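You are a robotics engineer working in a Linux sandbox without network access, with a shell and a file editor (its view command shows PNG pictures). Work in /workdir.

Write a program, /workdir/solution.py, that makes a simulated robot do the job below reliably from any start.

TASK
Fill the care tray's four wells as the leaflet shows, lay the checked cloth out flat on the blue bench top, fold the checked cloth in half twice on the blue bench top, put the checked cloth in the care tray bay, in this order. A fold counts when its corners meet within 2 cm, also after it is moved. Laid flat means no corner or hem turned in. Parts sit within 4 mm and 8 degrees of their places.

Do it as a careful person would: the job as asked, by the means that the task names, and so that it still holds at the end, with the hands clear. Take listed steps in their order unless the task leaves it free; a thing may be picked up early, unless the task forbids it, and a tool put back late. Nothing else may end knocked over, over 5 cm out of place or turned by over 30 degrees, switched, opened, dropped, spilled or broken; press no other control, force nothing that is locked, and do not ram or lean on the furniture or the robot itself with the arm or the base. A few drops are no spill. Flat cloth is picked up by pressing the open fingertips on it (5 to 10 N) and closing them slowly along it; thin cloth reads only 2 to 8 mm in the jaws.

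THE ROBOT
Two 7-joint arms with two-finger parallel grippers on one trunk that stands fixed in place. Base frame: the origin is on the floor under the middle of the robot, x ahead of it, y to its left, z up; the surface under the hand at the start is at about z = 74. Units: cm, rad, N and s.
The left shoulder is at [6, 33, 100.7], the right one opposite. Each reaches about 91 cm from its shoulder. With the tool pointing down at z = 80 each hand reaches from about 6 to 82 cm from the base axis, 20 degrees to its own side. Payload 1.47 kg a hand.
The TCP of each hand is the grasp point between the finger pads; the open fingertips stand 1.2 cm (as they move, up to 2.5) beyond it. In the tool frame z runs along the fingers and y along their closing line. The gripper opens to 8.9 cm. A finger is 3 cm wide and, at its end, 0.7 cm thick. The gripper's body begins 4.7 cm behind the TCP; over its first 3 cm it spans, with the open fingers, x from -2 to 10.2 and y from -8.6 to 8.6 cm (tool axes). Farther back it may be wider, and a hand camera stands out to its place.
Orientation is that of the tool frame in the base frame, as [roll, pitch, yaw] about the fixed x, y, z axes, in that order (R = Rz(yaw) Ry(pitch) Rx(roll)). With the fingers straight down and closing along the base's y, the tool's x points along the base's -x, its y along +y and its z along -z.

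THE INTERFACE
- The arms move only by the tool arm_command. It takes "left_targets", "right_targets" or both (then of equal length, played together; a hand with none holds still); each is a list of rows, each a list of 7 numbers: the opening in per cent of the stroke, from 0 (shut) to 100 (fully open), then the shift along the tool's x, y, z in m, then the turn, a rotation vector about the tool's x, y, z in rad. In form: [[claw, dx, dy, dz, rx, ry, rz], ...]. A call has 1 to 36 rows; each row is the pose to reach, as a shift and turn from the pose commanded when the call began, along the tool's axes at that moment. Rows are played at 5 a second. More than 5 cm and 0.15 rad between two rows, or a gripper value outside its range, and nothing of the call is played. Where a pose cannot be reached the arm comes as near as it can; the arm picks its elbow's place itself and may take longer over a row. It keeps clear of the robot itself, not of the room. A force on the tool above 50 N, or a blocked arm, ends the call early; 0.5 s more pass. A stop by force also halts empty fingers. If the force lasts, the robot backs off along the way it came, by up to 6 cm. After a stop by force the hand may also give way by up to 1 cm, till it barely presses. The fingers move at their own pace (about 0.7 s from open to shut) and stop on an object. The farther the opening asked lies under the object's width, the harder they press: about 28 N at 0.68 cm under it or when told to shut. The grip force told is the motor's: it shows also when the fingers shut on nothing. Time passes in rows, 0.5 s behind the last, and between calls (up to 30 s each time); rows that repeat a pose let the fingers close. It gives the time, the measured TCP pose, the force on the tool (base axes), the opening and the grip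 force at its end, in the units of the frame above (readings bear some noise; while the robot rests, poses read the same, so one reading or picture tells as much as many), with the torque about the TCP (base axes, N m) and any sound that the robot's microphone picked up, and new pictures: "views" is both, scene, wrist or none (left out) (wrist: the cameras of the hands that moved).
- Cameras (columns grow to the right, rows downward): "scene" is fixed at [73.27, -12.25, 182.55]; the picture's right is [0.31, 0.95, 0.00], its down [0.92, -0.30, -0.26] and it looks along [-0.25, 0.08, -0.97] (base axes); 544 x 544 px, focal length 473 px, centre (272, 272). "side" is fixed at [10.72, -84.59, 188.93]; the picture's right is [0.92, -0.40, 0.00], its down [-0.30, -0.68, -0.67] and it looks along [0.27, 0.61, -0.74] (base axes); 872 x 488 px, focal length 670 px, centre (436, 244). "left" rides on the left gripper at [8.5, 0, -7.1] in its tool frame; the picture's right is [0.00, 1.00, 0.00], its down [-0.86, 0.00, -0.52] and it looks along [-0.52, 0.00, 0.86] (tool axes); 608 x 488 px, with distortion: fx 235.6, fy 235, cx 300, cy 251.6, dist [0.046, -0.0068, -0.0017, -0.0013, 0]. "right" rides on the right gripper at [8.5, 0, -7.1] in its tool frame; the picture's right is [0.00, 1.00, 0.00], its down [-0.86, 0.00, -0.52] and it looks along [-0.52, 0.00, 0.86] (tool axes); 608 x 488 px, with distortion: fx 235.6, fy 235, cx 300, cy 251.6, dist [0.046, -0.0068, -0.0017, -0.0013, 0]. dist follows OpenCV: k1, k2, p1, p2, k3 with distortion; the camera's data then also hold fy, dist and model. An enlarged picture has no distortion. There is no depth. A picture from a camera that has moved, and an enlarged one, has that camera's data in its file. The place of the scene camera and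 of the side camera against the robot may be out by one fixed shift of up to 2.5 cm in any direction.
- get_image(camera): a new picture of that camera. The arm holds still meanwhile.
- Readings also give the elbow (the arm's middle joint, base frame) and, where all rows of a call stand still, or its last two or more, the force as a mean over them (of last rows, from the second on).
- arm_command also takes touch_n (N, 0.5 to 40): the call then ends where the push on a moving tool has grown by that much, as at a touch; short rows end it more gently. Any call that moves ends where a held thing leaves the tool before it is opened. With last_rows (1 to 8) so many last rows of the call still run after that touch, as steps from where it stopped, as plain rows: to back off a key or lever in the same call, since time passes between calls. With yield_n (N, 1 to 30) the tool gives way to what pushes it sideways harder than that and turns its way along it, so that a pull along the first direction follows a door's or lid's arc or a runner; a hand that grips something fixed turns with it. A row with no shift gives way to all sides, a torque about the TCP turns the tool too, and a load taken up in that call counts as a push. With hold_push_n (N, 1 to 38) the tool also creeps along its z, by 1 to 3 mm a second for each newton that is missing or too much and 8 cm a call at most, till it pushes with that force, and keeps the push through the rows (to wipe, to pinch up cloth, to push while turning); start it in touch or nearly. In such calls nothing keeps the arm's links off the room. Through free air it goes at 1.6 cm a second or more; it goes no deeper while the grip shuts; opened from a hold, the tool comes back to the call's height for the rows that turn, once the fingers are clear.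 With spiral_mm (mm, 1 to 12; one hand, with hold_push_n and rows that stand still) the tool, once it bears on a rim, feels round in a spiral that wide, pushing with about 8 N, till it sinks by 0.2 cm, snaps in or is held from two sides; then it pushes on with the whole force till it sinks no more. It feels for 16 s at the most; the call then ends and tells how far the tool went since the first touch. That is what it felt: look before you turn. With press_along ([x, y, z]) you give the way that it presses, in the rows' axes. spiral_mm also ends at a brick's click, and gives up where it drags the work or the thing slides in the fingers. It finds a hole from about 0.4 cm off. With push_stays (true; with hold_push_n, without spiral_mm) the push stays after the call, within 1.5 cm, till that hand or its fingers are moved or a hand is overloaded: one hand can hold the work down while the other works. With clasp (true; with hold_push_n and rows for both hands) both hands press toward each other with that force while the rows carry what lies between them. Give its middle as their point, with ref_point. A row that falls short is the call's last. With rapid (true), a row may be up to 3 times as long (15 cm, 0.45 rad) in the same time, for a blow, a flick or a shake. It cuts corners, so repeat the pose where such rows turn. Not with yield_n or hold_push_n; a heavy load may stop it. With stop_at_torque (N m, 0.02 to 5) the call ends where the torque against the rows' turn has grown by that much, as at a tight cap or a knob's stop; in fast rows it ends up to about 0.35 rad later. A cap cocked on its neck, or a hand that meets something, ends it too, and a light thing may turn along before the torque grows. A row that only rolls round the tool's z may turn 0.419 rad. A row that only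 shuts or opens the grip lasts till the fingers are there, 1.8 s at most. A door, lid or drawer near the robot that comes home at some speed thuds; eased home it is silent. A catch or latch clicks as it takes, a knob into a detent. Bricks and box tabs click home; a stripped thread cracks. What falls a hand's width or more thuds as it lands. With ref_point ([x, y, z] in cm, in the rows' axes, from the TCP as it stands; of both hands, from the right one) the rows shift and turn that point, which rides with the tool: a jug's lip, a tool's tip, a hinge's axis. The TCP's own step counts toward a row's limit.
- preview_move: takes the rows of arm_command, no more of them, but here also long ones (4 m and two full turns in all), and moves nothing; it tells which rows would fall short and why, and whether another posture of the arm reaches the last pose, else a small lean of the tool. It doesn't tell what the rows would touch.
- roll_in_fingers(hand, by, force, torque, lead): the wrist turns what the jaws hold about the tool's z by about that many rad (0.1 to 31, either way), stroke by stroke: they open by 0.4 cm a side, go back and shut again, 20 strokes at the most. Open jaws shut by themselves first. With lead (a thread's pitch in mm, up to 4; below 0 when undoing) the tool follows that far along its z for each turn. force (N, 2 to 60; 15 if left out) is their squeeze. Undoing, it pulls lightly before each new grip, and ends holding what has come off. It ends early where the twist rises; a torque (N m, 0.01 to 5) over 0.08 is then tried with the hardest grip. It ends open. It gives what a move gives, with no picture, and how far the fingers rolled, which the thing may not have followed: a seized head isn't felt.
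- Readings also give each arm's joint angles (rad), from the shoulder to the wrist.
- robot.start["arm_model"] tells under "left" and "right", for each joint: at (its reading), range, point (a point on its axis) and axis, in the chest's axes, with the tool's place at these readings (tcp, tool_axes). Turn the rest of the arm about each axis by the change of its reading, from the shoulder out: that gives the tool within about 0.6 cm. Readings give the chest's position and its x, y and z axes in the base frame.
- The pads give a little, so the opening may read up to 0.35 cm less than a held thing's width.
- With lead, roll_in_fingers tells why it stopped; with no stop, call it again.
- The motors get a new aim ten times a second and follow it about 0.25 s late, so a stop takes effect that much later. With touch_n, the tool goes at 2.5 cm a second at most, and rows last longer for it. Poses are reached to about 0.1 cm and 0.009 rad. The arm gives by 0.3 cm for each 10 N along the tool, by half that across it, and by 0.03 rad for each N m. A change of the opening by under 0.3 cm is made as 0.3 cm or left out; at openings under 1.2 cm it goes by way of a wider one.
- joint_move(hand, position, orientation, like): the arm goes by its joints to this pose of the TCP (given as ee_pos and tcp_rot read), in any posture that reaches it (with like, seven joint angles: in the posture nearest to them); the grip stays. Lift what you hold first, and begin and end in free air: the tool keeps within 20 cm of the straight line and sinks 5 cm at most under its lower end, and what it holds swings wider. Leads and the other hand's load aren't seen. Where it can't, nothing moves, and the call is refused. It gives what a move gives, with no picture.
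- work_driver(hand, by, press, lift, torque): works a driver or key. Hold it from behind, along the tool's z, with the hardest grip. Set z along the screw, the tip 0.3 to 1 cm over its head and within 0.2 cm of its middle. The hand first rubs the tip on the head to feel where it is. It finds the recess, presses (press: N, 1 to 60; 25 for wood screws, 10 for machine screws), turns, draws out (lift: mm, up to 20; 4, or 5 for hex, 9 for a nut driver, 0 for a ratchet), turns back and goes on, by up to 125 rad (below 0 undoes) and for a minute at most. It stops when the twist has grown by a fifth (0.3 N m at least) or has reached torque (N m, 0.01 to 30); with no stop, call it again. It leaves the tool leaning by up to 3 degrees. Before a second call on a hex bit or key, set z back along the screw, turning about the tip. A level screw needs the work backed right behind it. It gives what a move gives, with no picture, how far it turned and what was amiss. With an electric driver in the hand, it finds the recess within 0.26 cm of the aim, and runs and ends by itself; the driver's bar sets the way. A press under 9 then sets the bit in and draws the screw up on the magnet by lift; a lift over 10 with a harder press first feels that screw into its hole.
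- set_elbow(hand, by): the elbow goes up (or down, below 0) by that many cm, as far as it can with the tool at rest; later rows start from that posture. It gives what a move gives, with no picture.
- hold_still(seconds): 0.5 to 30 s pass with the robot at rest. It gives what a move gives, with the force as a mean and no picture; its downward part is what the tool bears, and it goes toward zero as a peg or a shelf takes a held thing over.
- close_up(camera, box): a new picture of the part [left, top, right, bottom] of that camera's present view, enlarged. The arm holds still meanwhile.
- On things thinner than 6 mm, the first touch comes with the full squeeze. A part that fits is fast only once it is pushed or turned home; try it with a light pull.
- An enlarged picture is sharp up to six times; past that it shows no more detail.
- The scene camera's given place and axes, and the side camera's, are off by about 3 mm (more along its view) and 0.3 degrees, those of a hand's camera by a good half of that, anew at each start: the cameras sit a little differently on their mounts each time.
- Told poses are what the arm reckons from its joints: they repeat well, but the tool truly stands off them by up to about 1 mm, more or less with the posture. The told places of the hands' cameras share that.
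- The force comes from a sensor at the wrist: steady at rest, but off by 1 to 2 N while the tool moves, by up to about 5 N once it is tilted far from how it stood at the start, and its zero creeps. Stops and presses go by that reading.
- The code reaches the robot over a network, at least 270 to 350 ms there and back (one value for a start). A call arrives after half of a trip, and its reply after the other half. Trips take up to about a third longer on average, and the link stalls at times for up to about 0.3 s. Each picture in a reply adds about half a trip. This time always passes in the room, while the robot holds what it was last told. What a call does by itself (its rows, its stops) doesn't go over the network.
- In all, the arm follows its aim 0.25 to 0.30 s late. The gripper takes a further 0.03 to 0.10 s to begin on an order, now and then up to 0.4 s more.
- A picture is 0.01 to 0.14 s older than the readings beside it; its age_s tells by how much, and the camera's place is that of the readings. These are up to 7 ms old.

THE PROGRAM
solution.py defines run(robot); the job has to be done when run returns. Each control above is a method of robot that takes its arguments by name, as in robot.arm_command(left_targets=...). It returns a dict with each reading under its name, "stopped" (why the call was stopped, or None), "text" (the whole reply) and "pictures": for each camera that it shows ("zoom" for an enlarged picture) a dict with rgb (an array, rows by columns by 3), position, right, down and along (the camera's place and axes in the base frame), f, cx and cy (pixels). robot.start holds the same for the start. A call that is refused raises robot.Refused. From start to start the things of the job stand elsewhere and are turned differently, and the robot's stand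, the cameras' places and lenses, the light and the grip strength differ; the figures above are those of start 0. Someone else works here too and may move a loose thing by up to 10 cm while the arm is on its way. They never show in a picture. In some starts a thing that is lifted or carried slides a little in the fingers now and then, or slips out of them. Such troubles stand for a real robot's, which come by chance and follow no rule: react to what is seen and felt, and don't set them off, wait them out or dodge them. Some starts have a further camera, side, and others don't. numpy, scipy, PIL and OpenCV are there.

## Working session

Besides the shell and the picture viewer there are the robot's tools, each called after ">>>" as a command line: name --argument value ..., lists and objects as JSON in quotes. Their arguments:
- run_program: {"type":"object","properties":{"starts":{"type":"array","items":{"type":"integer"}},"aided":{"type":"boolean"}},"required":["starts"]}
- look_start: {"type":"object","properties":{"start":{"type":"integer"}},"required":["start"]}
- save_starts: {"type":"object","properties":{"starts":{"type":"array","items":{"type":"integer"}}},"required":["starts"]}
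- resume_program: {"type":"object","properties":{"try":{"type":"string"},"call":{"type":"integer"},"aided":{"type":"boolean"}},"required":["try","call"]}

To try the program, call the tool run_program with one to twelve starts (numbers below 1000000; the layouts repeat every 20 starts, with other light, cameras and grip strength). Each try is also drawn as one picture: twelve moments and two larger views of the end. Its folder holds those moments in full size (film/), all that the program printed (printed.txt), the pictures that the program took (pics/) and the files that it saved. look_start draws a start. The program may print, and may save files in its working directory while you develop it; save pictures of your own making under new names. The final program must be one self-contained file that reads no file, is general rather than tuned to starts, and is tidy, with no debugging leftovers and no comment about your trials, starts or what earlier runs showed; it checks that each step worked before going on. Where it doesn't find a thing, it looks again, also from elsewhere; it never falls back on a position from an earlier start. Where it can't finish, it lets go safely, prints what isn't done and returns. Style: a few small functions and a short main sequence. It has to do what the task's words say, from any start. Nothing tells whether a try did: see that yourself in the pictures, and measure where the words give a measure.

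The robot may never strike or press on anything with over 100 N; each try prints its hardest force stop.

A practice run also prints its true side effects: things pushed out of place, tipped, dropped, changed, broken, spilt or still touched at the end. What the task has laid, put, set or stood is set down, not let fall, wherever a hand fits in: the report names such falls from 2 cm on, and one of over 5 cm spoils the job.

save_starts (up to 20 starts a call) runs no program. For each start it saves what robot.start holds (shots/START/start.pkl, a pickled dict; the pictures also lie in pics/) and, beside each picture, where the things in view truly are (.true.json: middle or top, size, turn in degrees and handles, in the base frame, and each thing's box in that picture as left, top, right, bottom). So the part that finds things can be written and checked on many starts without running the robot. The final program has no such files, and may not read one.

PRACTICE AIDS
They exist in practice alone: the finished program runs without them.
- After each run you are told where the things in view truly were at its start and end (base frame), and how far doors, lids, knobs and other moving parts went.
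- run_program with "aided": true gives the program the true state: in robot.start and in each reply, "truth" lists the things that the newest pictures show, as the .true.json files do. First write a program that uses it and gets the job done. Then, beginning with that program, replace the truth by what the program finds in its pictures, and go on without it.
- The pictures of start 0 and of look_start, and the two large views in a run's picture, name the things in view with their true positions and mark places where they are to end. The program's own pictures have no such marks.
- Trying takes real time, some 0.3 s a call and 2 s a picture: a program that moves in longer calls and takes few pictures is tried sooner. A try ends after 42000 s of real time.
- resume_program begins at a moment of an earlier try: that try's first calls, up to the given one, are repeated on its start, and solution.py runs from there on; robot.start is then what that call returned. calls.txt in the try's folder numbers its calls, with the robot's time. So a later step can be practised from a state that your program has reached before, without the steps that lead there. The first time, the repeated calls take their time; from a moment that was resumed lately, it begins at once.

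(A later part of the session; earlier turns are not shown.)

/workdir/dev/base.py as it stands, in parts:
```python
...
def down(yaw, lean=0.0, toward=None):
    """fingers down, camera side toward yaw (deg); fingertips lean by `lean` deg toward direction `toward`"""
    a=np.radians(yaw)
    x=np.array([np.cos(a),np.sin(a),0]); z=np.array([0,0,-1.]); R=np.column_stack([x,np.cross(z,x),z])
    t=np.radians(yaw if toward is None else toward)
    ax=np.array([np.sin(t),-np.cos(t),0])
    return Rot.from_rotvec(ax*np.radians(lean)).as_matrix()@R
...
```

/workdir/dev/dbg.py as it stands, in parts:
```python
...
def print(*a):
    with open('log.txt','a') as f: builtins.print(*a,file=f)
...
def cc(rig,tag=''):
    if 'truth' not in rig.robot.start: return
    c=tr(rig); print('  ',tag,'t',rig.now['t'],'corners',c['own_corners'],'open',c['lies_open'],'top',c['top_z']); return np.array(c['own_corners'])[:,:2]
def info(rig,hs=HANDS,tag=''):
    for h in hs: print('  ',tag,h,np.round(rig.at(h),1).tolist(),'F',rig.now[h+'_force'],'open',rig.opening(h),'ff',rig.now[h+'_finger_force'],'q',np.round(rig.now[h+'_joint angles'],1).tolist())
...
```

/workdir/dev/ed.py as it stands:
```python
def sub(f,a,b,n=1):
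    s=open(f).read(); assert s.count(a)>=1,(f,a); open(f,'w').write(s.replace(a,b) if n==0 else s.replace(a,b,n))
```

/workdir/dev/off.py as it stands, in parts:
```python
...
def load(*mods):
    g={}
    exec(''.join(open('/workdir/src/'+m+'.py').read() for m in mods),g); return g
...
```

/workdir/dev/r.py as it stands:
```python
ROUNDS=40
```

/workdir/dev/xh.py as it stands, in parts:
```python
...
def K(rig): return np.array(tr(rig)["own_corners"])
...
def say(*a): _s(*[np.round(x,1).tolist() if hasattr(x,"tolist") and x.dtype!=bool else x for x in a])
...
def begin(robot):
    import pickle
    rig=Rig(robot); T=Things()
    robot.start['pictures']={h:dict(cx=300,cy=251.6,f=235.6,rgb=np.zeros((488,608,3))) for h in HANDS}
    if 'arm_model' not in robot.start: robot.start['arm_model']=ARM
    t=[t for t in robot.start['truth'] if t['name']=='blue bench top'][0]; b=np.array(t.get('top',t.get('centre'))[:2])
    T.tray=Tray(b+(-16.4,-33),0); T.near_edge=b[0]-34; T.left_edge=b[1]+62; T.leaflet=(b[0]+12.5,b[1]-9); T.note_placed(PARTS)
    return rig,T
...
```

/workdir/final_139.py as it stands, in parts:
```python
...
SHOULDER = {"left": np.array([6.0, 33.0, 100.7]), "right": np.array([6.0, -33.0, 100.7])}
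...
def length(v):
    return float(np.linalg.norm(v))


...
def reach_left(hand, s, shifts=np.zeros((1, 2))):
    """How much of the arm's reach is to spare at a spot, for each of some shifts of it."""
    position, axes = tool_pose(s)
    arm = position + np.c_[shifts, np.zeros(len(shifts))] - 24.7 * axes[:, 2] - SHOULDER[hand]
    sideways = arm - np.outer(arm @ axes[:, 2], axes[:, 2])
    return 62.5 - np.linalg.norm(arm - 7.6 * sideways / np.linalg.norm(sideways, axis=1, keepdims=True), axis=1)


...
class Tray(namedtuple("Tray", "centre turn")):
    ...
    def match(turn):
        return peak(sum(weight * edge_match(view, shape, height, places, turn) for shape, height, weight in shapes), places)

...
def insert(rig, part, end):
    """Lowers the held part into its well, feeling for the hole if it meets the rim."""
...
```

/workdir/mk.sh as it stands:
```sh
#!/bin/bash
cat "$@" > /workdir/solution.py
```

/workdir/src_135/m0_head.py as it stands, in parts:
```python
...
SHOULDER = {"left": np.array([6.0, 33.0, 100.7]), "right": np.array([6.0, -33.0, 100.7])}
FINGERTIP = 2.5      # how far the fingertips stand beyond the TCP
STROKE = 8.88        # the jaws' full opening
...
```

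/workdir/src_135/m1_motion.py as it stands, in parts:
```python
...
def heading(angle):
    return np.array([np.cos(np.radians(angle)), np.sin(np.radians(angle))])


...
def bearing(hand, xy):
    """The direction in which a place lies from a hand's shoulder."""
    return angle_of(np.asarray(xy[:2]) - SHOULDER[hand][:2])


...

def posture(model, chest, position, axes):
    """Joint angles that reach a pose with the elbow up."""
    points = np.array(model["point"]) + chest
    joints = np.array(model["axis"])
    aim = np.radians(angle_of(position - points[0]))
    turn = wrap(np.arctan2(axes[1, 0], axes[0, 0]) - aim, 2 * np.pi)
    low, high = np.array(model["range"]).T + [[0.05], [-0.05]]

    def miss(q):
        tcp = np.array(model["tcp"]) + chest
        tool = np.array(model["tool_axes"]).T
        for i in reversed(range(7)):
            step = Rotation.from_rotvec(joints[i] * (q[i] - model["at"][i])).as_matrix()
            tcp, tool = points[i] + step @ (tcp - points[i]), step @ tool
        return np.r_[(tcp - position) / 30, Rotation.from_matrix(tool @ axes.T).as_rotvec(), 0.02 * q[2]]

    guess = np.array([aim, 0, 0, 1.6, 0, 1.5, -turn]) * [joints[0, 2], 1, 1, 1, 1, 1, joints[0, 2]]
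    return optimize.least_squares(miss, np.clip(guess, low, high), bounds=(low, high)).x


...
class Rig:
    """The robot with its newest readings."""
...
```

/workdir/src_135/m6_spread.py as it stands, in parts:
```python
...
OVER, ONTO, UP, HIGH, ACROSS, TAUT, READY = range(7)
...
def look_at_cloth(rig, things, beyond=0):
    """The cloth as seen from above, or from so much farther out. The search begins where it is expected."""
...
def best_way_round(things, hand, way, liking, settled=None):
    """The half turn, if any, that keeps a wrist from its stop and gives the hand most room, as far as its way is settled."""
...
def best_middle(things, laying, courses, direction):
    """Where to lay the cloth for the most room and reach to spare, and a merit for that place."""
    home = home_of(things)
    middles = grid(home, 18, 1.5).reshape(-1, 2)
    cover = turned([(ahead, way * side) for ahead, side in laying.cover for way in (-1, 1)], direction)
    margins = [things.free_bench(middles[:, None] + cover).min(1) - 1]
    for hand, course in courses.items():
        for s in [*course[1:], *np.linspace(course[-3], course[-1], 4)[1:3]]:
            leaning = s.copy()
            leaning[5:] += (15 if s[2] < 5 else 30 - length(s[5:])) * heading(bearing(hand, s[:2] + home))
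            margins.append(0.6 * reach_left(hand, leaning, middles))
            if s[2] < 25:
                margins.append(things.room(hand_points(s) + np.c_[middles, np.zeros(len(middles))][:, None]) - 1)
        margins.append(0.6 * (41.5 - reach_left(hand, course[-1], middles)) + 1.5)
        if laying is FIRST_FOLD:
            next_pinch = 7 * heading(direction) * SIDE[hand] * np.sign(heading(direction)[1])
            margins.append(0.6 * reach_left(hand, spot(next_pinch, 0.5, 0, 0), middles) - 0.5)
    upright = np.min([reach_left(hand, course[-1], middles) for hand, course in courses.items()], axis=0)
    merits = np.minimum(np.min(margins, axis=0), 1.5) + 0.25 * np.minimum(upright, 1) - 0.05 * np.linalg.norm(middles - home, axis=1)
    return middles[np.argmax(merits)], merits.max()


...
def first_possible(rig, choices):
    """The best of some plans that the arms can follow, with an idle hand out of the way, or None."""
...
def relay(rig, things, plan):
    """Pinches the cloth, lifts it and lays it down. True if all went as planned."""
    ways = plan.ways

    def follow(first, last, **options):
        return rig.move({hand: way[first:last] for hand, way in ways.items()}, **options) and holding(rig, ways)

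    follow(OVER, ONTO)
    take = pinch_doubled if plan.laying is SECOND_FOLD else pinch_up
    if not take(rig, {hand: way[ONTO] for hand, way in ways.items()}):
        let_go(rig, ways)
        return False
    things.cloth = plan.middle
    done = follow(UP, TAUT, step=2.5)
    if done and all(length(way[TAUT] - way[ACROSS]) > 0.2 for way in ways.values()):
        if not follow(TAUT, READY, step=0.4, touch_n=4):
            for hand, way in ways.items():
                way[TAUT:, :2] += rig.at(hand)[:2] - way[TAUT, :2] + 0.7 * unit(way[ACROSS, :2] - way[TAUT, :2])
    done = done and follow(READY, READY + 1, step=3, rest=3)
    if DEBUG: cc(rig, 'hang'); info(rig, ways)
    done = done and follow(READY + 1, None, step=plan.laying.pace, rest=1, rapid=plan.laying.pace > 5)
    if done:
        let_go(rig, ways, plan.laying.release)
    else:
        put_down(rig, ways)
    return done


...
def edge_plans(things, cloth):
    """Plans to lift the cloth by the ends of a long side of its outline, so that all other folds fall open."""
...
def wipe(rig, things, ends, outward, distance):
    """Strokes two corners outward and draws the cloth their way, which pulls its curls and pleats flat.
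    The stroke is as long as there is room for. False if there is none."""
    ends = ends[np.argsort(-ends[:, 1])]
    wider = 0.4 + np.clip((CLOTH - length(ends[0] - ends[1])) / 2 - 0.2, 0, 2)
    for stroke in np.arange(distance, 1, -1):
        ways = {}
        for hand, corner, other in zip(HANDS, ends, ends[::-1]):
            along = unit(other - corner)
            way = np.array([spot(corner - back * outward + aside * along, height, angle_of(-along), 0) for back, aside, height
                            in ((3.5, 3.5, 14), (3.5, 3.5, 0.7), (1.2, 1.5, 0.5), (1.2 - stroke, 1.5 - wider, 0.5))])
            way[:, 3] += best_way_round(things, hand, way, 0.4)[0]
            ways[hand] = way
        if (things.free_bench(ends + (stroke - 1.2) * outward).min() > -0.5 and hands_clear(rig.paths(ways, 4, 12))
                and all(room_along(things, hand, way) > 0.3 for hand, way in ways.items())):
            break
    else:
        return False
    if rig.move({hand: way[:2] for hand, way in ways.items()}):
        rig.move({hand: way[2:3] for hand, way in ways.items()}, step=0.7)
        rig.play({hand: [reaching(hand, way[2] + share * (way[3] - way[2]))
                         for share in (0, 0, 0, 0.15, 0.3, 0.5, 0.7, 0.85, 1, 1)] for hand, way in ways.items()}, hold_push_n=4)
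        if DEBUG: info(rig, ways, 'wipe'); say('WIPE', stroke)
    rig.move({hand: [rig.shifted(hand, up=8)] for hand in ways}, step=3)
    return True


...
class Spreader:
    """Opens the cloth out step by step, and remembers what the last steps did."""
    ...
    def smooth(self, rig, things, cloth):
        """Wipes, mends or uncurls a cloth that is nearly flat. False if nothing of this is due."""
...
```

View /workdir/view/a.png

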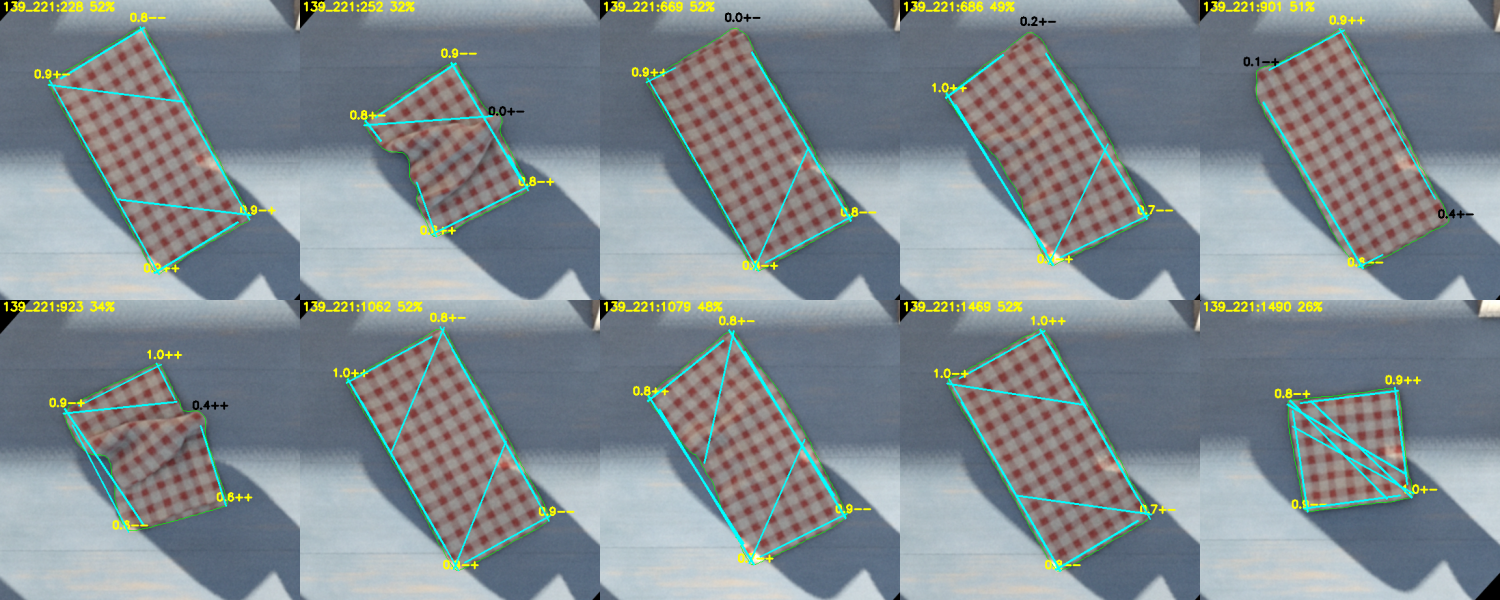

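```bash
cd /workdir; grep -H -B5 -A4 "passed its limit" runs/*/log.txt | cut -c1-250; python3 - <<'E'
import glob,re,numpy as np,pickle,sys
sys.path.insert(0,'.')
from final_139 import *
R=[]
for f in sorted(glob.glob('runs/*/log.txt')):
    L=open(f).read().split('\n')
    for i,l in enumerate(L):
        m=re.match(r'\s+wipe (left|right) (\[.*?\]).* q (\[.*\])',l)
        if m:
            s=np.array(eval(m[2])); b='blocked' in L[i-1]
            R.append((round(length(s[:2]-SHOULDER[m[1]][:2]),1),round(reach_left(m[1],s)[0],1),m[1][0],'BLOCK'*b,s[[0,1,2,5,6]].tolist(),m[3],f[5:18]))
R.sort(); print(len(R))
for r in R[:60]: print(*r)
print(pickle.load(open('shots/0/start.pkl','rb'))['arm_model']['left'])
E
```

```text
runs/036_start33/log.txt-   measure [ 62.22 -20.52] 0.93
runs/036_start33/log.txt-  lens [-0.12 -0.18 -0.  ]
runs/036_start33/log.txt-   find flax oil bottle (array([ 73.5, -33. ]), 0, None) 1.0
runs/036_start33/log.txt-   measure [ 73.46 -32.95] 0.65
runs/036_start33/log.txt-   grip right [73.4, -33.0, 3.5, -90.1, 32.7, -0.2, 0.1] F [0.1, -0.3, -0.1] open 3.56 ff 16.7 q [0.3, 1.0, -0.5, 1.2, 0.4, 1.1, 1.4]
runs/036_start33/log.txt:   STOP call 14 t=41.9 stopped in row 13 (right hand): the force on the tool passed its limit at 50 N (the readin
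runs/036_start33/log.txt-   find wax tin (array([67.2, -1.4]), 0, None) 1.0
runs/036_start33/log.txt-   find scouring salt jar (array([57.3,  5.3]), 0, None) 0.99
runs/036_start33/log.txt-   find flax oil bottle (array([56.2,  0.2]), 0, 150) 0.99
runs/036_start33/log.txt-   find pot brush (array([ 74.2, -19.3]), 0, None) 0.92
--
runs/038_start4/log.txt-LAID ['right'] 115
runs/038_start4/log.txt-LOOK call 113 t 231.7 area 41 true 0.4 [[63.2, -2.6, 74.1], [69.3, -5.1, 74.1], [55.1, 13.9, 74.1], [48.9, 19.8, 74.1]] sides [31.5 14.8 32.  15.7] gaps [2.2 4.  1.5 1.9]
runs/038_start4/log.txt-   preview every row is in reach
runs/038_start4/log.txt-  plan merit 1.9 [52.9275224 19.       ] 90 {'left': [[51.0, 20.0, 301.0], [53.0, -4.0, 270.0], [53.0, 43.0, 270.0]]}
runs/038_start4/log.txt-   pinch left [51.2, 20.2, 0.4, -58.5, 0.0, 0.2, -0.1] F [0.6, -0.6, 2.1] open 1.16 ff 26.5 q [-0.0, 0.4, 0.3, 2.2, -0.2, 0.6, -0.6]
runs/038_start4/log.txt:   STOP call 119 t=250.6 stopped in row 26 (right hand): the force on the tool passed its limit at 55 N (the readin
runs/038_start4/log.txt-   hang t 250.6 corners [[58.1, -0.2, 88.9], [58.7, -4.9, 86.0], [47.6, 1.5, 103.8], [56.1, 3.6, 112.8]] open 0.13 top 122.5
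runs/038_start4/log.txt-    left [54.4, 0.2, 46.7, -86.1, 0.0, 13.9, -7.3] F [0.2, 0.1, -1.4] open 1.12 ff 25.3 q [0.3, 0.3, 0.5, 1.0, -0.2, 1.6, -0.8]
runs/038_start4/log.txt-FAILED ['left'] 90
runs/038_start4/log.txt-LOOK call 128 t 270.0 area 40 true 0.39 [[59.1, 17.0, 74.1], [59.1, 9.1, 74.1], [47.9, 32.2, 74.1], [47.0, 39.9, 74.1]] sides [31.9 14.7 35.7 14.6] gaps [1.7 0.7 3.  3.7]
--
runs/039_start8/log.txt-TIP 70
runs/039_start8/log.txt-LOOK call 146 t 332.5 area 45.1 true 0.43 [[65.5, 6.4, 74.1], [47.4, -1.3, 74.3], [54.8, 5.7, 74.6], [66.1, 35.5, 74.7]] sides [25.6 36.2 21.9 32.8] gaps [19.   0.8  0.6  0.8] mism 29.1 41.3
runs/039_start8/log.txt-   preview every row is in reach
runs/039_start8/log.txt-  plan merit -7.5 [62.  1.] 0 {'left': [[63.0, 7.0, -8.0], [39.0, 7.0, 90.0], [76.0, 13.0, 90.0]], 'right': [[51.0, 3.0, 15.0], [39.0, -5.0, 90.0], [76.0, -10.0, 90.0]]}
runs/039_start8/log.txt-HEM FAILED 0
runs/039_start8/log.txt:   STOP call 152 t=344.9 stopped in row 2 (right hand): the force on the tool passed its limit at 50 N (the reading
runs/039_start8/log.txt-LOOK call 160 t 357.6 area 45.0 true 0.43 [[65.5, 6.4, 74.1], [47.4, -1.3, 74.3], [54.8, 5.7, 74.6], [66.1, 35.5, 74.7]] sides [25.3 36.1 21.9 32.8] gaps [18.7  0.8  0.6  0.7] mism 29.1 41.3
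runs/039_start8/log.txt-   preview every row is in reach
runs/039_start8/log.txt-  plan merit -10.1 [62.  1.] 0 {'left': [[65.0, 7.0, 8.0], [39.0, 10.0, 90.0], [76.0, 10.0, 90.0]], 'right': [[48.0, 2.0, 16.0], [39.0, -7.0, 90.0], [76.0, -7.0, 90.0]]}
runs/039_start8/log.txt-   pinch left [65.1, 6.6, 0.4, 8.0, 0.0, 0.2, 0.0] F [0.8, 0.0, 2.8] open 0.37 ff 27.8 q [0.1, 0.9, 0.4, 1.4, -0.4, 1.0, 0.8]
--
runs/054_start72/log.txt-   preview left hand would fall short: row 4, 5, 6, 7, 8 (row 4: the arm would meet the other arm; short by 1.6 cm and 0.559 rad; another posture of the arm reaches the last pose) right hand would fall short: row 6, 7 (row 6:
runs/054_start72/log.txt-   preview every row is in reach
runs/054_start72/log.txt-  plan merit -2.8 [55. 26.] 150 {'left': [[40.0, 1.0, -0.0], [82.0, 26.0, -120.0], [50.0, 45.0, -120.0]], 'right': [[68.0, 1.0, 195.0], [68.0, 3.0, 60.0], [36.0, 21.0, 60.0]]}
runs/054_start72/log.txt-   pinch left [40.4, 0.6, 0.1, -0.1, 0.0, 0.1, -0.3] F [0.7, -0.7, 0.8] open 0.24 ff 27.5 q [-0.0, 0.5, 0.8, 2.2, -0.6, 0.6, 1.2]
runs/054_start72/log.txt-   pinch right [67.7, 1.2, 0.2, 195.1, 0.0, 0.9, 0.7] F [-0.3, 0.1, 3.6] open 0.48 ff 3.2 q [0.5, 1.1, 0.1, 1.0, -0.1, 1.1, -2.9]
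runs/054_start72/log.txt:   STOP call 120 t=266.1 stopped in row 28 (right hand): the force on the tool passed its limit at 65 N (the readin
runs/054_start72/log.txt-   hang t 266.1 corners [[65.0, -4.7, 77.7], [77.1, 25.4, 80.4], [74.5, 22.1, 105.5], [68.7, -1.0, 102.1]] open 0.12 top 108.5
runs/054_start72/log.txt-    left [74.0, 19.8, 32.9, -105.8, 0.0, 27.2, -2.6] F [14.6, 20.8, 3.4] open 0.24 ff 27.8 q [-0.4, 0.5, 0.9, 1.4, -0.6, 1.0, -1.4]
runs/054_start72/log.txt-    right [68.9, 1.3, 30.9, 76.1, 0.0, 17.3, 9.4] F [-16.7, -23.3, -0.1] open 0.24 ff 28.4 q [0.6, 0.6, -0.2, 1.0, 0.1, 1.2, -0.9]
runs/054_start72/log.txt-HEM FAILED 150
919
19.2 51.3 r  [19.4, -19.2, 0.4, 0.8, 0.5] [1.4, -0.8, -1.0, 3.2, -1.1, 0.7, 3.0] 054_start78/l
23.2 47.1 l  [29.2, 33.1, 0.1, 0.5, -0.0] [-0.5, -0.4, 0.7, 3.1, 0.6, 0.4, 1.2] 039_start0/lo
23.8 46.3 l  [29.8, 32.3, 0.1, -0.0, 0.1] [-0.5, -0.4, 0.8, 3.0, 0.6, 0.4, 1.2] 054_start79/l
24.0 46.2 l  [30.0, 33.8, 0.1, 0.2, 0.2] [-0.5, -0.3, 0.7, 3.0, 0.5, 0.4, 1.2] 054_start79/l
24.0 46.7 l  [29.9, 31.0, 0.6, 1.2, -0.3] [-0.5, -0.4, 0.8, 3.0, 0.7, 0.5, 1.3] 107_start159/
24.2 46.1 l  [30.1, 31.4, 0.1, 0.3, 0.0] [-0.5, -0.4, 0.8, 3.0, 0.6, 0.4, 1.2] 039_start0/lo
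24.4 45.8 l  [30.3, 31.4, 0.2, 0.2, 0.2] [-0.6, -0.4, 0.8, 3.0, 0.6, 0.4, 1.2] 094_start100/
24.4 46.9 r  [21.4, -14.1, 0.9, 0.8, 2.7] [0.3, -0.4, 0.8, 3.0, 0.7, 0.5, 2.0] 054_start78/l
24.5 45.9 l  [30.3, 29.9, 0.0, 0.6, 0.1] [-0.5, -0.4, 0.8, 3.0, 0.6, 0.4, 1.3] 045_start41/l
24.7 46.3 l  [30.4, 28.9, 0.7, 1.9, -0.7] [-0.5, -0.4, 0.8, 3.0, 0.7, 0.5, 1.3] 103_start121/
24.8 45.4 l  [30.7, 31.2, 0.2, 0.2, -0.2] [-0.6, -0.3, 0.8, 3.0, 0.6, 0.4, 1.2] 095_start100/
24.8 46.3 l  [30.4, 28.6, 0.9, 2.1, -1.0] [-0.4, -0.4, 0.8, 3.0, 0.7, 0.5, 1.3] 084_start100/
25.0 45.2 l  [31.0, 33.1, 0.1, 0.2, -0.1] [-0.6, -0.3, 0.7, 3.0, 0.5, 0.4, 1.2] 054_start72/l
25.0 46.1 l  [30.5, 28.1, 0.8, 2.1, -0.7] [-0.4, -0.4, 0.9, 3.0, 0.7, 0.5, 1.3] 064_start81/l
25.0 46.3 l BLOCK [30.6, 28.4, 1.1, 2.6, -1.0] [-0.4, -0.4, 0.8, 3.0, 0.7, 0.5, 1.2] 084_start100/
25.1 45.9 l  [30.4, 27.2, 0.9, 1.9, -0.8] [-0.4, -0.4, 0.9, 3.0, 0.7, 0.5, 1.3] 054_start61/l
25.1 46.3 l BLOCK [30.7, 28.7, 0.8, 2.6, -0.9] [-0.4, -0.4, 0.8, 3.0, 0.7, 0.4, 1.3] 084_start101/
25.2 46.2 l BLOCK [30.8, 28.4, 1.0, 2.8, -1.1] [-0.4, -0.4, 0.8, 3.0, 0.7, 0.5, 1.2] 126_start160/
25.3 44.8 l  [29.9, 24.8, 0.1, 0.0, 0.1] [-0.5, -0.4, 1.0, 3.0, 0.7, 0.5, 1.4] 126_start203/
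25.4 44.8 l  [30.1, 25.1, 0.1, -0.0, -0.4] [-0.5, -0.4, 1.0, 3.0, 0.7, 0.5, 1.4] 096_start107/
25.5 44.7 l  [31.1, 28.7, 0.1, 0.2, 0.1] [-0.5, -0.3, 0.9, 3.0, 0.6, 0.4, 1.3] 064_start83/l
25.6 44.6 l  [30.1, 24.5, 0.1, 0.1, 0.0] [-0.5, -0.4, 1.0, 3.0, 0.7, 0.5, 1.4] 096_start106/
25.8 44.6 l  [17.8, 10.1, 0.4, -0.2, -0.8] [0.2, -0.4, 1.1, 3.0, 0.8, 0.5, 2.1] 054_start78/l
26.0 44.1 l  [31.5, 27.8, 0.2, 0.0, -0.1] [-0.6, -0.3, 1.0, 3.0, 0.7, 0.5, 1.2] 064_start91/l
26.0 45.0 l  [29.7, 22.2, 0.5, 1.7, -1.0] [-0.4, -0.4, 1.0, 3.0, 0.8, 0.5, 1.5] 126_start214/
26.2 44.0 l  [31.4, 26.5, 0.2, 0.4, 0.2] [-0.6, -0.3, 1.0, 3.0, 0.7, 0.5, 1.3] 064_start91/l
26.2 44.3 l  [31.0, 25.0, 0.2, 0.9, -0.3] [-0.6, -0.4, 1.2, 2.9, 0.8, 0.5, 1.4] 084_start101/
26.3 43.7 l  [31.1, 25.0, 0.2, -0.2, -0.1] [-0.6, -0.4, 1.1, 2.9, 0.7, 0.5, 1.3] 064_start91/l
26.3 43.9 l  [28.6, 19.6, 0.1, 0.2, -0.2] [-0.4, -0.4, 1.2, 2.9, 0.9, 0.5, 1.5] 103_start138/
26.3 43.9 l  [31.1, 25.2, 0.1, 0.1, -0.0] [-0.5, -0.3, 1.0, 2.9, 0.7, 0.5, 1.4] 103_start123/
26.4 43.7 l  [32.3, 30.3, 0.2, 0.2, -0.1] [-0.6, -0.3, 0.9, 3.0, 0.5, 0.4, 1.3] 084_start100/
26.5 44.0 l  [28.8, 19.4, 0.3, 0.5, -0.9] [-0.4, -0.4, 1.2, 2.9, 0.9, 0.5, 1.5] 054_start78/l
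26.5 44.7 l BLOCK [21.9, 11.8, 0.8, 0.7, -2.4] [0.0, -0.4, 1.1, 3.0, 0.9, 0.5, 1.9] 054_start78/l
26.7 43.4 l  [30.2, 21.8, 0.1, -0.1, -0.3] [-0.5, -0.4, 1.1, 2.9, 0.8, 0.5, 1.3] 126_start211/
26.7 43.6 l  [32.7, 34.5, 0.1, 0.5, 0.0] [-0.7, -0.2, 0.7, 3.0, 0.4, 0.4, 1.2] 054_start79/l
26.7 43.7 l  [32.5, 29.9, 0.1, 0.6, -0.3] [-0.6, -0.3, 0.9, 3.0, 0.6, 0.4, 1.3] 084_start100/
26.9 43.2 l  [28.5, 18.2, 0.0, -0.1, -0.3] [-0.5, -0.4, 1.3, 2.9, 0.9, 0.5, 1.6] 103_start138/
26.9 43.3 l  [30.9, 22.7, -0.4, 0.1, -0.5] [-0.6, -0.3, 1.2, 2.9, 0.8, 0.4, 1.4] 054_start65/l
26.9 43.3 l  [31.5, 24.4, 0.1, 0.2, -0.2] [-0.6, -0.3, 1.1, 2.9, 0.7, 0.4, 1.4] 045_start47/l
27.0 43.1 l  [29.8, 20.2, 0.1, -0.2, -0.4] [-0.5, -0.4, 1.2, 2.9, 0.8, 0.5, 1.4] 126_start211/
27.0 43.2 l  [30.0, 20.7, 0.1, 0.3, 0.0] [-0.6, -0.4, 1.3, 2.9, 0.9, 0.5, 1.5] 054_start77/l
27.0 43.2 l  [32.9, 35.6, 0.1, 0.2, -0.1] [-0.7, -0.2, 0.7, 2.9, 0.4, 0.4, 1.2] 054_start79/l
27.0 43.2 l  [33.0, 32.7, 0.1, 0.3, -0.3] [-0.6, -0.2, 0.8, 2.9, 0.4, 0.4, 1.2] 084_start102/
27.0 43.3 l  [28.8, 18.6, 0.1, 0.4, -0.0] [-0.5, -0.4, 1.2, 2.9, 0.8, 0.5, 1.6] 107_start158/
27.0 45.6 l BLOCK [31.3, 23.7, 2.1, 4.7, -2.8] [-0.4, -0.5, 1.0, 3.0, 0.9, 0.5, 1.2] 045_start51/l
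27.1 43.0 l  [26.6, 15.4, 0.1, -0.1, 0.0] [0.2, -0.2, 0.5, 2.9, 0.3, 0.4, -0.5] 093_start100/
27.1 45.1 l BLOCK [29.5, 19.6, 2.0, 3.5, -3.0] [-0.3, -0.5, 1.1, 3.0, 0.9, 0.6, 1.4] 064_start91/l
27.2 43.2 l  [28.7, 18.0, 0.3, 0.6, -0.4] [-0.5, -0.4, 1.3, 2.9, 0.9, 0.5, 1.6] 096_start118/
27.3 43.4 l  [30.6, 21.1, 0.4, 1.1, -0.8] [-0.6, -0.4, 1.2, 2.9, 0.9, 0.5, 1.4] 126_start214/
27.4 42.8 l  [33.3, 30.5, 0.1, 0.2, 0.0] [-0.6, -0.2, 0.8, 2.9, 0.4, 0.4, 1.4] 084_start102/
27.5 42.6 l  [33.3, 29.3, 0.1, 0.2, -0.1] [-0.7, -0.2, 0.9, 2.9, 0.5, 0.4, 1.4] 103_start120/
27.6 42.6 l  [30.5, 20.4, 0.1, 0.2, 0.2] [-0.6, -0.4, 1.3, 2.9, 0.8, 0.5, 1.5] 126_start207/
27.6 42.6 l  [33.5, 30.6, 0.1, 0.3, 0.0] [-0.6, -0.2, 0.8, 2.9, 0.4, 0.4, 1.4] 096_start104/
27.6 45.2 l BLOCK [29.5, 18.5, 2.5, 4.6, -4.3] [-0.3, -0.6, 1.1, 3.0, 1.0, 0.6, 1.4] 126_start211/
27.6 45.3 l BLOCK [29.8, 19.0, 2.5, 4.8, -4.4] [-0.3, -0.5, 1.1, 3.0, 1.0, 0.6, 1.3] 064_start91/l
27.6 45.4 l BLOCK [29.9, 19.1, 2.6, 4.9, -4.7] [-0.3, -0.5, 1.1, 3.0, 1.0, 0.6, 1.3] 096_start111/
27.7 42.3 l  [33.7, 32.8, 0.1, -0.1, 0.2] [-0.7, -0.2, 0.8, 2.9, 0.4, 0.4, 1.3] 084_start102/
27.7 42.6 l  [30.3, 19.6, 0.1, 0.5, -0.4] [-0.5, -0.3, 1.2, 2.9, 0.8, 0.5, 1.5] 126_start214/
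27.7 42.7 l  [32.9, 26.4, 0.1, 0.5, -0.3] [-0.6, -0.3, 1.0, 2.9, 0.6, 0.4, 1.4] 064_start83/l
27.7 45.2 l BLOCK [29.4, 18.1, 2.7, 4.6, -4.9] [-0.3, -0.6, 1.1, 3.0, 1.0, 0.6, 1.4] 126_start211/
{'at': [0.69551, -0.24819, -0.24295, 2.03872, -0.06091, 1.34425, -2.66826], 'range': [[-3.05433, 3.05433], [-2.02458, 2.05949], [-3.05433, 3.05433], [-0.05236, 3.15905], [-3.05433, 3.05433], [-1.65806, 3.10669], [-3.05433, 3.05433]], 'point': [[6.0, 33.0, 0.0], [6.0, 33.0, 0.0], [0.47, 37.61, 28.4], [5.07, 35.42, 29.65], [36.54, 19.83, 29.51], [36.54, 19.83, 29.51], [43.31, 16.36, 19.81]], 'axis': [[0.0, 0.0, -1.0], [0.6408, 0.7677, 0.0], [0.1886, -0.1574, -0.9694], [0.443, 0.8946, -0.0591], [-0.8673, 0.4443, 0.2244], [0.456, 0.89, 0.0002], [-0.0002, -0.0001, 1.0]], 'slides': [False, False, False, False, False, False, False], 'tcp': [43.31, 16.36, 4.83], 'tool_axes': [[-1.0, 0.0001, -0.0002], [0.0001, 1.0, 0.0001], [0.0002, 0.0001, -1.0]]}
```

```bash
cd /workdir; cat dev/xb.sh dev/x43.py dev/ed.py; python3 - <<'E'
import sys; sys.path.insert(0,'dev')
from ed import sub
sub('src/m0_head.py','''FINGERTIP = 2.5 ''','''CRAMPED = 41.5       # with more reach to spare than this, the forearm comes too near the shoulder
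FINGERTIP = 2.5 ''')
sub('src/m1_motion.py','''def posture(model''','''def inward_lean(hand, s):
    """The lean of the fingers that keeps the wrist away from the shoulder at a spot close to it."""
    return -2.2 * max(reach_left(hand, s)[0] - CRAMPED, 0) * heading(bearing(hand, s))


def posture(model''')
sub('src/m6_spread.py','(41.5 - reach_left','(CRAMPED - reach_left')
sub('src/m6_spread.py','''            way[:, 3] += best_way_round(things, hand, way, 0.4)[0]
''','''            way[:, 5:] = inward_lean(hand, way[-1])
            way[:, 3] += best_way_round(things, hand, way, 0.4)[0]
''')
sub('src/m6_spread.py','''    if done and all(length(way[TAUT] - way[ACROSS]) > 0.2 for way in ways.values()):
''','''    if not done:
        for way in ways.values():
            way[TAUT:, :2] += way[ACROSS, :2] - way[TAUT, :2]
    elif all(length(way[TAUT] - way[ACROSS]) > 0.2 for way in ways.values()):
''')
sub('src/m6_spread.py','''"""Pinches the cloth, lifts it and lays it down. True if all went as planned."""''','''"""Pinches the cloth, lifts it and lays it down. The hands move apart only while they feel for its pull.
    True if all went as planned."""''')
E
python3 - <<'E'
import glob,re,numpy as np,sys
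sys.path.insert(0,'.')
from final_139 import *
R=[];W=[]
for f in sorted(glob.glob('runs/*/log.txt')):
    if int(f[5:8])<80: continue
    L=open(f).read().split('\n')
    for i,l in enumerate(L):
        m=re.match(r'\s+(pinch|doubled|stow|grip|down|wipe) (left|right) (\[.*?\]).* q (\[.*\])',l)
        if m:
            s=np.array(eval(m[3])); (W if m[1]=='wipe' else R).append((round(reach_left(m[2],s)[0],1),m[1],m[2][0],s[[0,1,2,5,6]].tolist(),m[4],f[5:18]))
R.sort(reverse=True); print(len(R),len(W),sum(w[0]>41.5 for w in W))
for r in R[:14]: print(*r)
E
grep -A4 "call 173 " runs/126_start211/log.txt | cut -c1-260; grep -m3 -n -i -E "leaflet|tray" runs/126_start211/log.txt
```

```text
#!/bin/bash
cd /workdir; ./mk.sh src/m[0-7]*.py dev/dbg.py dev/r.py dev/xh.py dev/xf.py "$@"
def cc(*a): pass
def st(rig,tag):
    k=K(rig); d=lambda a,b: length(k[a]-k[b]); p=min([d(0,1),d(2,3)],[d(2,1),d(0,3)],key=max)
    say('\n'+tag,'z',k[:,2]-74,'pairs',np.array(p),'all',np.round(spatial.distance.pdist(k).max(),1))
def go(robot,views=(),second=True,bay=False):
    rig,T=begin(robot); T.cloth=K(rig)[:,:2].mean(0); st(rig,'flat')
    for b in views: look_at_cloth(rig,T,beyond=b)
    cloth=look_at_cloth(rig,T)
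    try:
        cloth,side=fold(rig,T,cloth); st(rig,'f1'); k=K(rig); r=turned(k[:,:2]-k[:,:2].mean(0),-side); say(r)
        if second:
            cloth,side=fold(rig,T,cloth,side); st(rig,'f2')
            if bay: stow(rig,T,cloth,side); st(rig,'bay')
    except Undone as e: st(rig,str(e))
def sub(f,a,b,n=1):
    s=open(f).read(); assert s.count(a)>=1,(f,a); open(f,'w').write(s.replace(a,b) if n==0 else s.replace(a,b,n))
1939 616 49
48.9 pinch r [27.1, -34.2, 1.0, 0.1, -0.2] [0.0, -0.5, -0.1, 3.2, -0.2, 0.5, -0.8] 084_start101/
43.1 pinch l [33.0, 33.6, 0.4, 0.1, 0.2] [-0.7, -0.3, 0.8, 2.9, 0.5, 0.4, 1.3] 103_start122/
42.4 pinch l [33.6, 29.3, 0.6, 0.3, 0.1] [-0.4, -0.2, 0.6, 2.9, 0.3, 0.4, 0.5] 096_start111/
42.4 pinch l [33.5, 29.1, 0.6, 0.1, -0.2] [-0.4, -0.2, 0.6, 2.9, 0.3, 0.4, 0.5] 126_start211/
42.2 pinch l [33.5, 27.5, 0.2, 0.4, 0.1] [-0.0, -0.2, 0.2, 2.9, 0.1, 0.4, -0.7] 084_start100/
42.2 pinch l [33.4, 27.5, 0.2, 0.0, -0.1] [-0.0, -0.2, 0.2, 2.9, 0.1, 0.4, -0.7] 093_start100/
42.1 pinch l [33.8, 30.4, 0.2, -0.1, -0.3] [-0.8, -0.2, 1.0, 2.9, 0.5, 0.4, 1.4] 107_start159/
42.0 pinch l [34.1, 29.9, 0.6, 0.5, -0.1] [-0.2, -0.2, 0.4, 2.9, 0.2, 0.4, -0.1] 096_start118/
41.9 pinch l [33.5, 27.0, 0.2, -0.0, 0.1] [-0.0, -0.1, 0.2, 2.9, 0.1, 0.4, -0.7] 084_start100/
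41.8 pinch l [34.3, 30.0, 0.7, 0.4, -0.1] [-0.2, -0.2, 0.4, 2.9, 0.2, 0.4, -0.1] 107_start178/
41.8 pinch l [34.1, 29.8, 0.6, 0.0, 0.2] [-0.2, -0.2, 0.4, 2.9, 0.2, 0.4, -0.1] 103_start138/
41.7 pinch l [34.3, 30.0, 0.5, 0.2, -0.2] [-0.3, -0.2, 0.4, 2.9, 0.2, 0.4, -0.1] 107_start158/
41.5 pinch l [34.6, 29.9, 0.6, 0.5, -0.1] [-0.3, -0.2, 0.4, 2.9, 0.2, 0.4, -0.1] 084_start98/l
41.2 stow r [32.9, -34.7, 1.7, 0.6, 19.8] [-0.3, -0.2, 0.1, 2.9, 0.6, 0.6, -0.8] 084_start101/
   STOP call 173 t=416.2 stopped in row 10 (left hand): the arm was blocked; the commanded pose is now the measured
   wipe left [29.6, 17.8, 2.6, 87.5, 0.0, 4.7, -4.5] F [0.3, -0.8, 0.4] open 0.0 ff 19.6 q [-0.3, -0.6, 1.1, 2.9, 1.0, 0.6, 1.4]
   wipe right [25.8, -7.4, 0.1, -89.7, 0.0, 0.1, 0.3] F [0.3, 0.2, 1.1] open 0.0 ff 19.5 q [0.4, -0.0, 0.5, 2.8, 0.0, 0.4, 2.4]
WIPE 6
LOOK call 181 t 429.8 area 99.8 true 0.99 [[24.3, -8.8, 74.2], [55.8, -9.7, 74.1], [61.2, 21.1, 74.1], [29.8, 22.9, 74.1]] sides [33.7 33.5 33.1 33.1] gaps [0.4 1.9 0.4 1.6] mism 31.5 47.5 blunt [-0.7  1.6 -0.6  1.6] even 0.43
```

```bash
cd /workdir; cat dev/xh.py | head -30; cat > dev/x51.py <<'E'
def run(robot):
    rig,T=begin(robot); T.cloth=K(rig)[:,:2].mean(0)
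    sp=Spreader(); sp.wipes=[(180,6),(0,2)]
    for _ in range(2):
        cloth=look_at_cloth(rig,T); sp.smooth(rig,T,cloth)
    cloth=look_at_cloth(rig,T)
    mv=Rig.move
    def failing(self,ways,step=4.0,**o):
        ok=mv(self,ways,step,**o)
        if step in (2,2.5): info(self,ways,'after %s %s'%(step,ok))
        return ok and step!=2.5
    Rig.move=failing
    plan=first_possible(rig,edge_plans(T,cloth)); say('width',length(np.subtract(*[w[TAUT,:2] for w in plan.ways.values()])))
    relay(rig,T,plan)
E
dev/xb.sh dev/x51.py
```

```text
ROUNDS=10
def K(rig): return np.array(tr(rig)["own_corners"])
np.set_printoptions(linewidth=200,suppress=True); _s=say
def say(*a): _s(*[np.round(x,1).tolist() if hasattr(x,"tolist") and x.dtype!=bool else x for x in a])
def peek(rig,h,box=(170,170,430,370)): rig.call('close_up',camera=h,box=list(box))
def begin(robot):
    import pickle
    rig=Rig(robot); T=Things()
    robot.start['pictures']={h:dict(cx=300,cy=251.6,f=235.6,rgb=np.zeros((488,608,3))) for h in HANDS}
    if 'arm_model' not in robot.start: robot.start['arm_model']=ARM
    t=[t for t in robot.start['truth'] if t['name']=='blue bench top'][0]; b=np.array(t.get('top',t.get('centre'))[:2])
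    T.tray=Tray(b+(-16.4,-33),0); T.near_edge=b[0]-34; T.left_edge=b[1]+62; T.leaflet=(b[0]+12.5,b[1]-9); T.note_placed(PARTS)
    return rig,T
ARM={'left': {'at': [0.69551, -0.24819, -0.24295, 2.03872, -0.06091, 1.34425, -2.66826], 'range': [[-3.05433, 3.05433], [-2.02458, 2.05949], [-3.05433, 3.05433], [-0.05236, 3.15905], [-3.05433, 3.05433], [-1.65806, 3.10669], [-3.05433, 3.05433]], 'point': [[6.0, 33.0, 0.0], [6.0, 33.0, 0.0], [0.47, 37.61, 28.4], [5.07, 35.42, 29.65], [36.54, 19.83, 29.51], [36.54, 19.83, 29.51], [43.31, 16.36, 19.81]], 'axis': [[0.0, 0.0, -1.0], [0.6408, 0.7677, 0.0], [0.1886, -0.1574, -0.9694], [0.443, 0.8946, -0.0591], [-0.8673, 0.4443, 0.2244], [0.456, 0.89, 0.0002], [-0.0002, -0.0001, 1.0]], 'slides': [False, False, False, False, False, False, False], 'tcp': [43.31, 16.36, 4.83], 'tool_axes': [[-1.0, 0.0001, -0.0002], [0.0001, 1.0, 0.0001], [0.0002, 0.0001, -1.0]]}, 'right': {'at': [1.44443, -0.39863, -0.86272, 2.06106, -0.30683, 1.35734, -2.45201], 'range': [[-3.05433, 3.05433], [-2.02458, 2.05949], [-3.05433, 3.05433], [-0.05236, 3.15905], [-3.05433, 3.05433], [-1.65806, 3.10669], [-3.05433, 3.05433]], 'point': [[6.0, -33.0, 0.0], [6.0, -33.0, 0.0], [4.57, -44.28, 27.0], [8.92, -41.66, 28.33], [37.45, -21.19, 28.31], [37.45, -21.19, 28.31], [43.32, -16.35, 18.62]], 'axis': [[0.0, 0.0, 1.0], [-0.992, 0.126, 0.0], [-0.0489, -0.385, 0.9216], [-0.557, 0.7764, 0.2948], [0.7544, 0.6215, -0.2113], [-0.6359, 0.7718, -0.0005], [0.0007, 0.0, -1.0]], 'slides': [False, False, False, False, False, False, False], 'tcp': [43.33, -16.35, 3.64], 'tool_axes': [[-1.0, 0.0004, -0.0007], [0.0004, 1.0, 0.0], [0.0007, 0.0, -1.0]]}}
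```

>>> resume_program --try "126_start211" --call 170 --aided true

```text
start 211: the program crashed; ended at 490 s after 31 calls; force stops 0; side effects: oiling cloth is still touched; picture: runs/140_start211/film.png
truly, at the start (base frame, cm): flax oil bottle middle [58.4, -43.7, 78.9], turned -39.0 degrees; wax tin middle [50.7, -7.1, 75.7], turned 80.0 degrees; scouring salt jar middle [59.1, -36.5, 77.5], turned -49.0 degrees; pot brush middle [57.6, -21.6, 77.5], turned 89.0 degrees; checked cloth middle [41.1, 31.4, 75.7], its own corners [[36.4, 34.2, 74.1], [30.5, 27.9, 74.7], [46.6, 33.7, 75.7], [49.1, 41.2, 74.4]], 26% lying open; blue bench top top [53.0, 0.0, 74.0], turned -90.0 degrees; care tray bay top [33.5, -33.0, 74.6], turned -90.0 degrees; care tray middle [36.6, -33.0, 75.4], turned -90.0 degrees
truly, at the end (base frame, cm): flax oil bottle middle [47.5, -24.8, 80.3], turned -37.0 degrees; wax tin middle [47.5, -30.2, 77.1], turned 70.0 degrees; scouring salt jar middle [47.5, -35.9, 78.9], turned -45.0 degrees; pot brush middle [47.5, -41.2, 78.9], turned 79.0 degrees; checked cloth middle [71.9, 9.0, 97.5], its own corners [[71.7, -8.0, 109.3], [72.2, -6.6, 82.3], [72.0, 25.8, 81.1], [71.4, 24.1, 109.6]], 7% lying open; blue bench top top [53.0, 0.0, 74.0], turned -90.0 degrees; care tray bay top [33.5, -33.0, 74.6], turned -90.0 degrees; leaflet middle [75.5, -29.0, 87.3], turned -90.0 degrees
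2: 94% WIPE 6; 13: 100% WIPE 2; 24: 101% width 38.0; Traceback (most recent call last):
  File "<frozen runpy>", line 203, in _run_module_as_main
  File "<frozen runpy>", line 88, in _run_code
  File "solution.py", line 1778, in run
    relay(rig,T,plan)
    ~~~~~^^^^^^^^^^^^
  File "solution.py", line 1262, in relay
    if DEBUG: cc(rig, 'hang'); info(rig, ways)
              ~~^^^^^^^^^^^^^
  File "solution.py", line 1747, in cc
    k=K(rig); o=G['low']+G['up']; say('\n'+tag,k[o,2]-k[o,2].min(),round(k[o,2].min()-74,1))
                ~^^^^^^^
KeyError: 'low'
```

```bash
cd /workdir; cut -c1-230 $(ls -d runs/* | tail -1)/log.txt
```

```text
LOOK call 2 t 405.3 area 94.5 true 0.94 [[30.3, -8.6, 74.1], [58.2, -7.0, 74.1], [62.5, 24.4, 74.1], [32.2, 22.9, 74.1]] sides [33.3 30.4 33.2 33. ] gaps [0.5 0.8 1.  1.7] mism 30.3 46.1 blunt [-0.6 -0.2  0.1  1.5] even 0.40
   wipe left [25.4, 23.4, 0.4, 90.5, 0.0, -13.3, 6.5] F [0.3, -0.7, 0.9] open 0.0 ff 19.8 q [-0.6, -0.4, 1.2, 2.9, 0.5, 0.8, 1.6]
   wipe right [25.8, -7.7, 0.1, -90.0, 0.0, 0.2, 0.4] F [1.5, 0.1, 4.1] open 0.0 ff 19.6 q [0.4, -0.0, 0.6, 2.8, 0.1, 0.4, 2.4]
WIPE 6
LOOK call 13 t 432.4 area 100.2 true 1.0 [[24.3, -8.9, 74.1], [55.9, -7.5, 74.1], [59.0, 23.6, 74.1], [27.1, 23.2, 74.1]] sides [33.7 33.5 33.1 33.4] gaps [0.3 1.9 0.2 1.5] mism 31.9 47.5 blunt [-0.8  1.5 -0.8  1.4] even 0.43
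   wipe left [59.7, 22.5, 0.1, 88.8, 0.0, 0.1, -0.2] F [-0.8, -0.7, 3.8] open 0.0 ff 19.5 q [-0.3, 0.6, 0.6, 1.9, -0.5, 0.7, 2.1]
   wipe right [59.1, -8.2, 0.1, -91.6, 0.0, 0.4, 0.4] F [-1.2, 0.4, 4.5] open 0.0 ff 18.9 q [0.5, 0.6, -0.0, 1.7, 0.0, 0.7, 2.0]
WIPE 2
LOOK call 24 t 458.2 area 100.6 true 1.0 [[25.9, -8.6, 74.1], [57.8, -8.0, 74.1], [60.8, 23.9, 74.1], [28.7, 23.3, 74.1]] sides [33.4 33.5 33.5 33.4] gaps [0.2 1.6 0.2 1.5] mism 32.0 47.7 blunt [-0.9  1.7 -0.9  1.4] even 0.44
   preview every row is in reach
  plan merit 1.1 [48.  9.] 180 {'right': [[29.0, -6.0, 267.0], [72.0, -5.0, 270.0], [34.0, -10.0, 270.0]], 'left': [[31.0, 22.0, 87.0], [72.0, 23.0, 90.0], [34.0, 28.0, 90.0]]}
width 38.0
   pinch right [28.8, -6.3, 0.3, -93.5, 0.0, 0.2, -0.0] F [0.4, 0.4, 0.5] open 0.23 ff 24.5 q [0.1, 0.1, 0.7, 2.7, -0.1, 0.4, 2.6]
   pinch left [30.6, 22.5, 0.4, 86.2, 0.0, 0.2, -0.1] F [0.1, -0.8, 0.6] open 0.23 ff 24.0 q [-0.6, -0.4, 1.2, 2.9, 0.8, 0.5, 1.3]
   after 2.5 True right [71.6, -5.5, 35.9, -90.1, 0.0, 20.3, 8.8] F [-0.1, -0.3, -0.5] open 0.23 ff 24.0 q [0.2, 0.6, 0.4, 1.0, -0.3, 1.3, 2.1]
   after 2.5 True left [71.5, 23.5, 35.9, 90.2, 0.0, 13.7, -1.8] F [-0.1, -0.5, 0.3] open 0.23 ff 24.3 q [-0.3, 0.6, 0.9, 0.9, -0.6, 1.5, 1.9]
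```

```bash
cd /workdir; python3 - <<'E'
import sys; sys.path.insert(0,'dev')
from ed import sub
sub('dev/x51.py','def run(robot):','def cc(*a): pass\ndef run(robot):')
sub('dev/x51.py','range(2)','range(0)')
E
dev/xb.sh dev/x51.py
```

```text
(no output)
```

>>> resume_program --try "126_start211" --call 170 --aided true

```text
start 211: the program ran to its end; ended at 443 s after 12 calls; force stops 0; side effects: none; picture: runs/141_start211/film.png
truly, at the start (base frame, cm): flax oil bottle middle [58.4, -43.7, 78.9], turned -39.0 degrees; wax tin middle [50.7, -7.1, 75.7], turned 80.0 degrees; scouring salt jar middle [59.1, -36.5, 77.5], turned -49.0 degrees; pot brush middle [57.6, -21.6, 77.5], turned 89.0 degrees; checked cloth middle [41.1, 31.4, 75.7], its own corners [[36.4, 34.2, 74.1], [30.5, 27.9, 74.7], [46.6, 33.7, 75.7], [49.1, 41.2, 74.4]], 26% lying open; blue bench top top [53.0, 0.0, 74.0], turned -90.0 degrees; care tray bay top [33.5, -33.0, 74.6], turned -90.0 degrees; care tray middle [36.6, -33.0, 75.4], turned -90.0 degrees
truly, at the end (base frame, cm): flax oil bottle middle [47.5, -24.8, 80.3], turned -37.0 degrees; wax tin middle [47.5, -30.2, 77.1], turned 70.0 degrees; scouring salt jar middle [47.5, -35.9, 78.9], turned -45.0 degrees; pot brush middle [47.5, -41.2, 78.9], turned 79.0 degrees; checked cloth middle [46.5, 9.4, 74.2], its own corners [[30.5, -7.0, 74.1], [61.0, -5.4, 74.1], [62.9, 26.1, 74.1], [32.5, 24.6, 74.1]], 96% lying open; blue bench top top [53.0, 0.0, 74.0], turned -90.0 degrees; care tray bay top [33.5, -33.0, 74.6], turned -90.0 degrees; care tray middle [36.6, -33.0, 75.4], turned -90.0 degrees
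2: 94% width 37.40018248114417;
```

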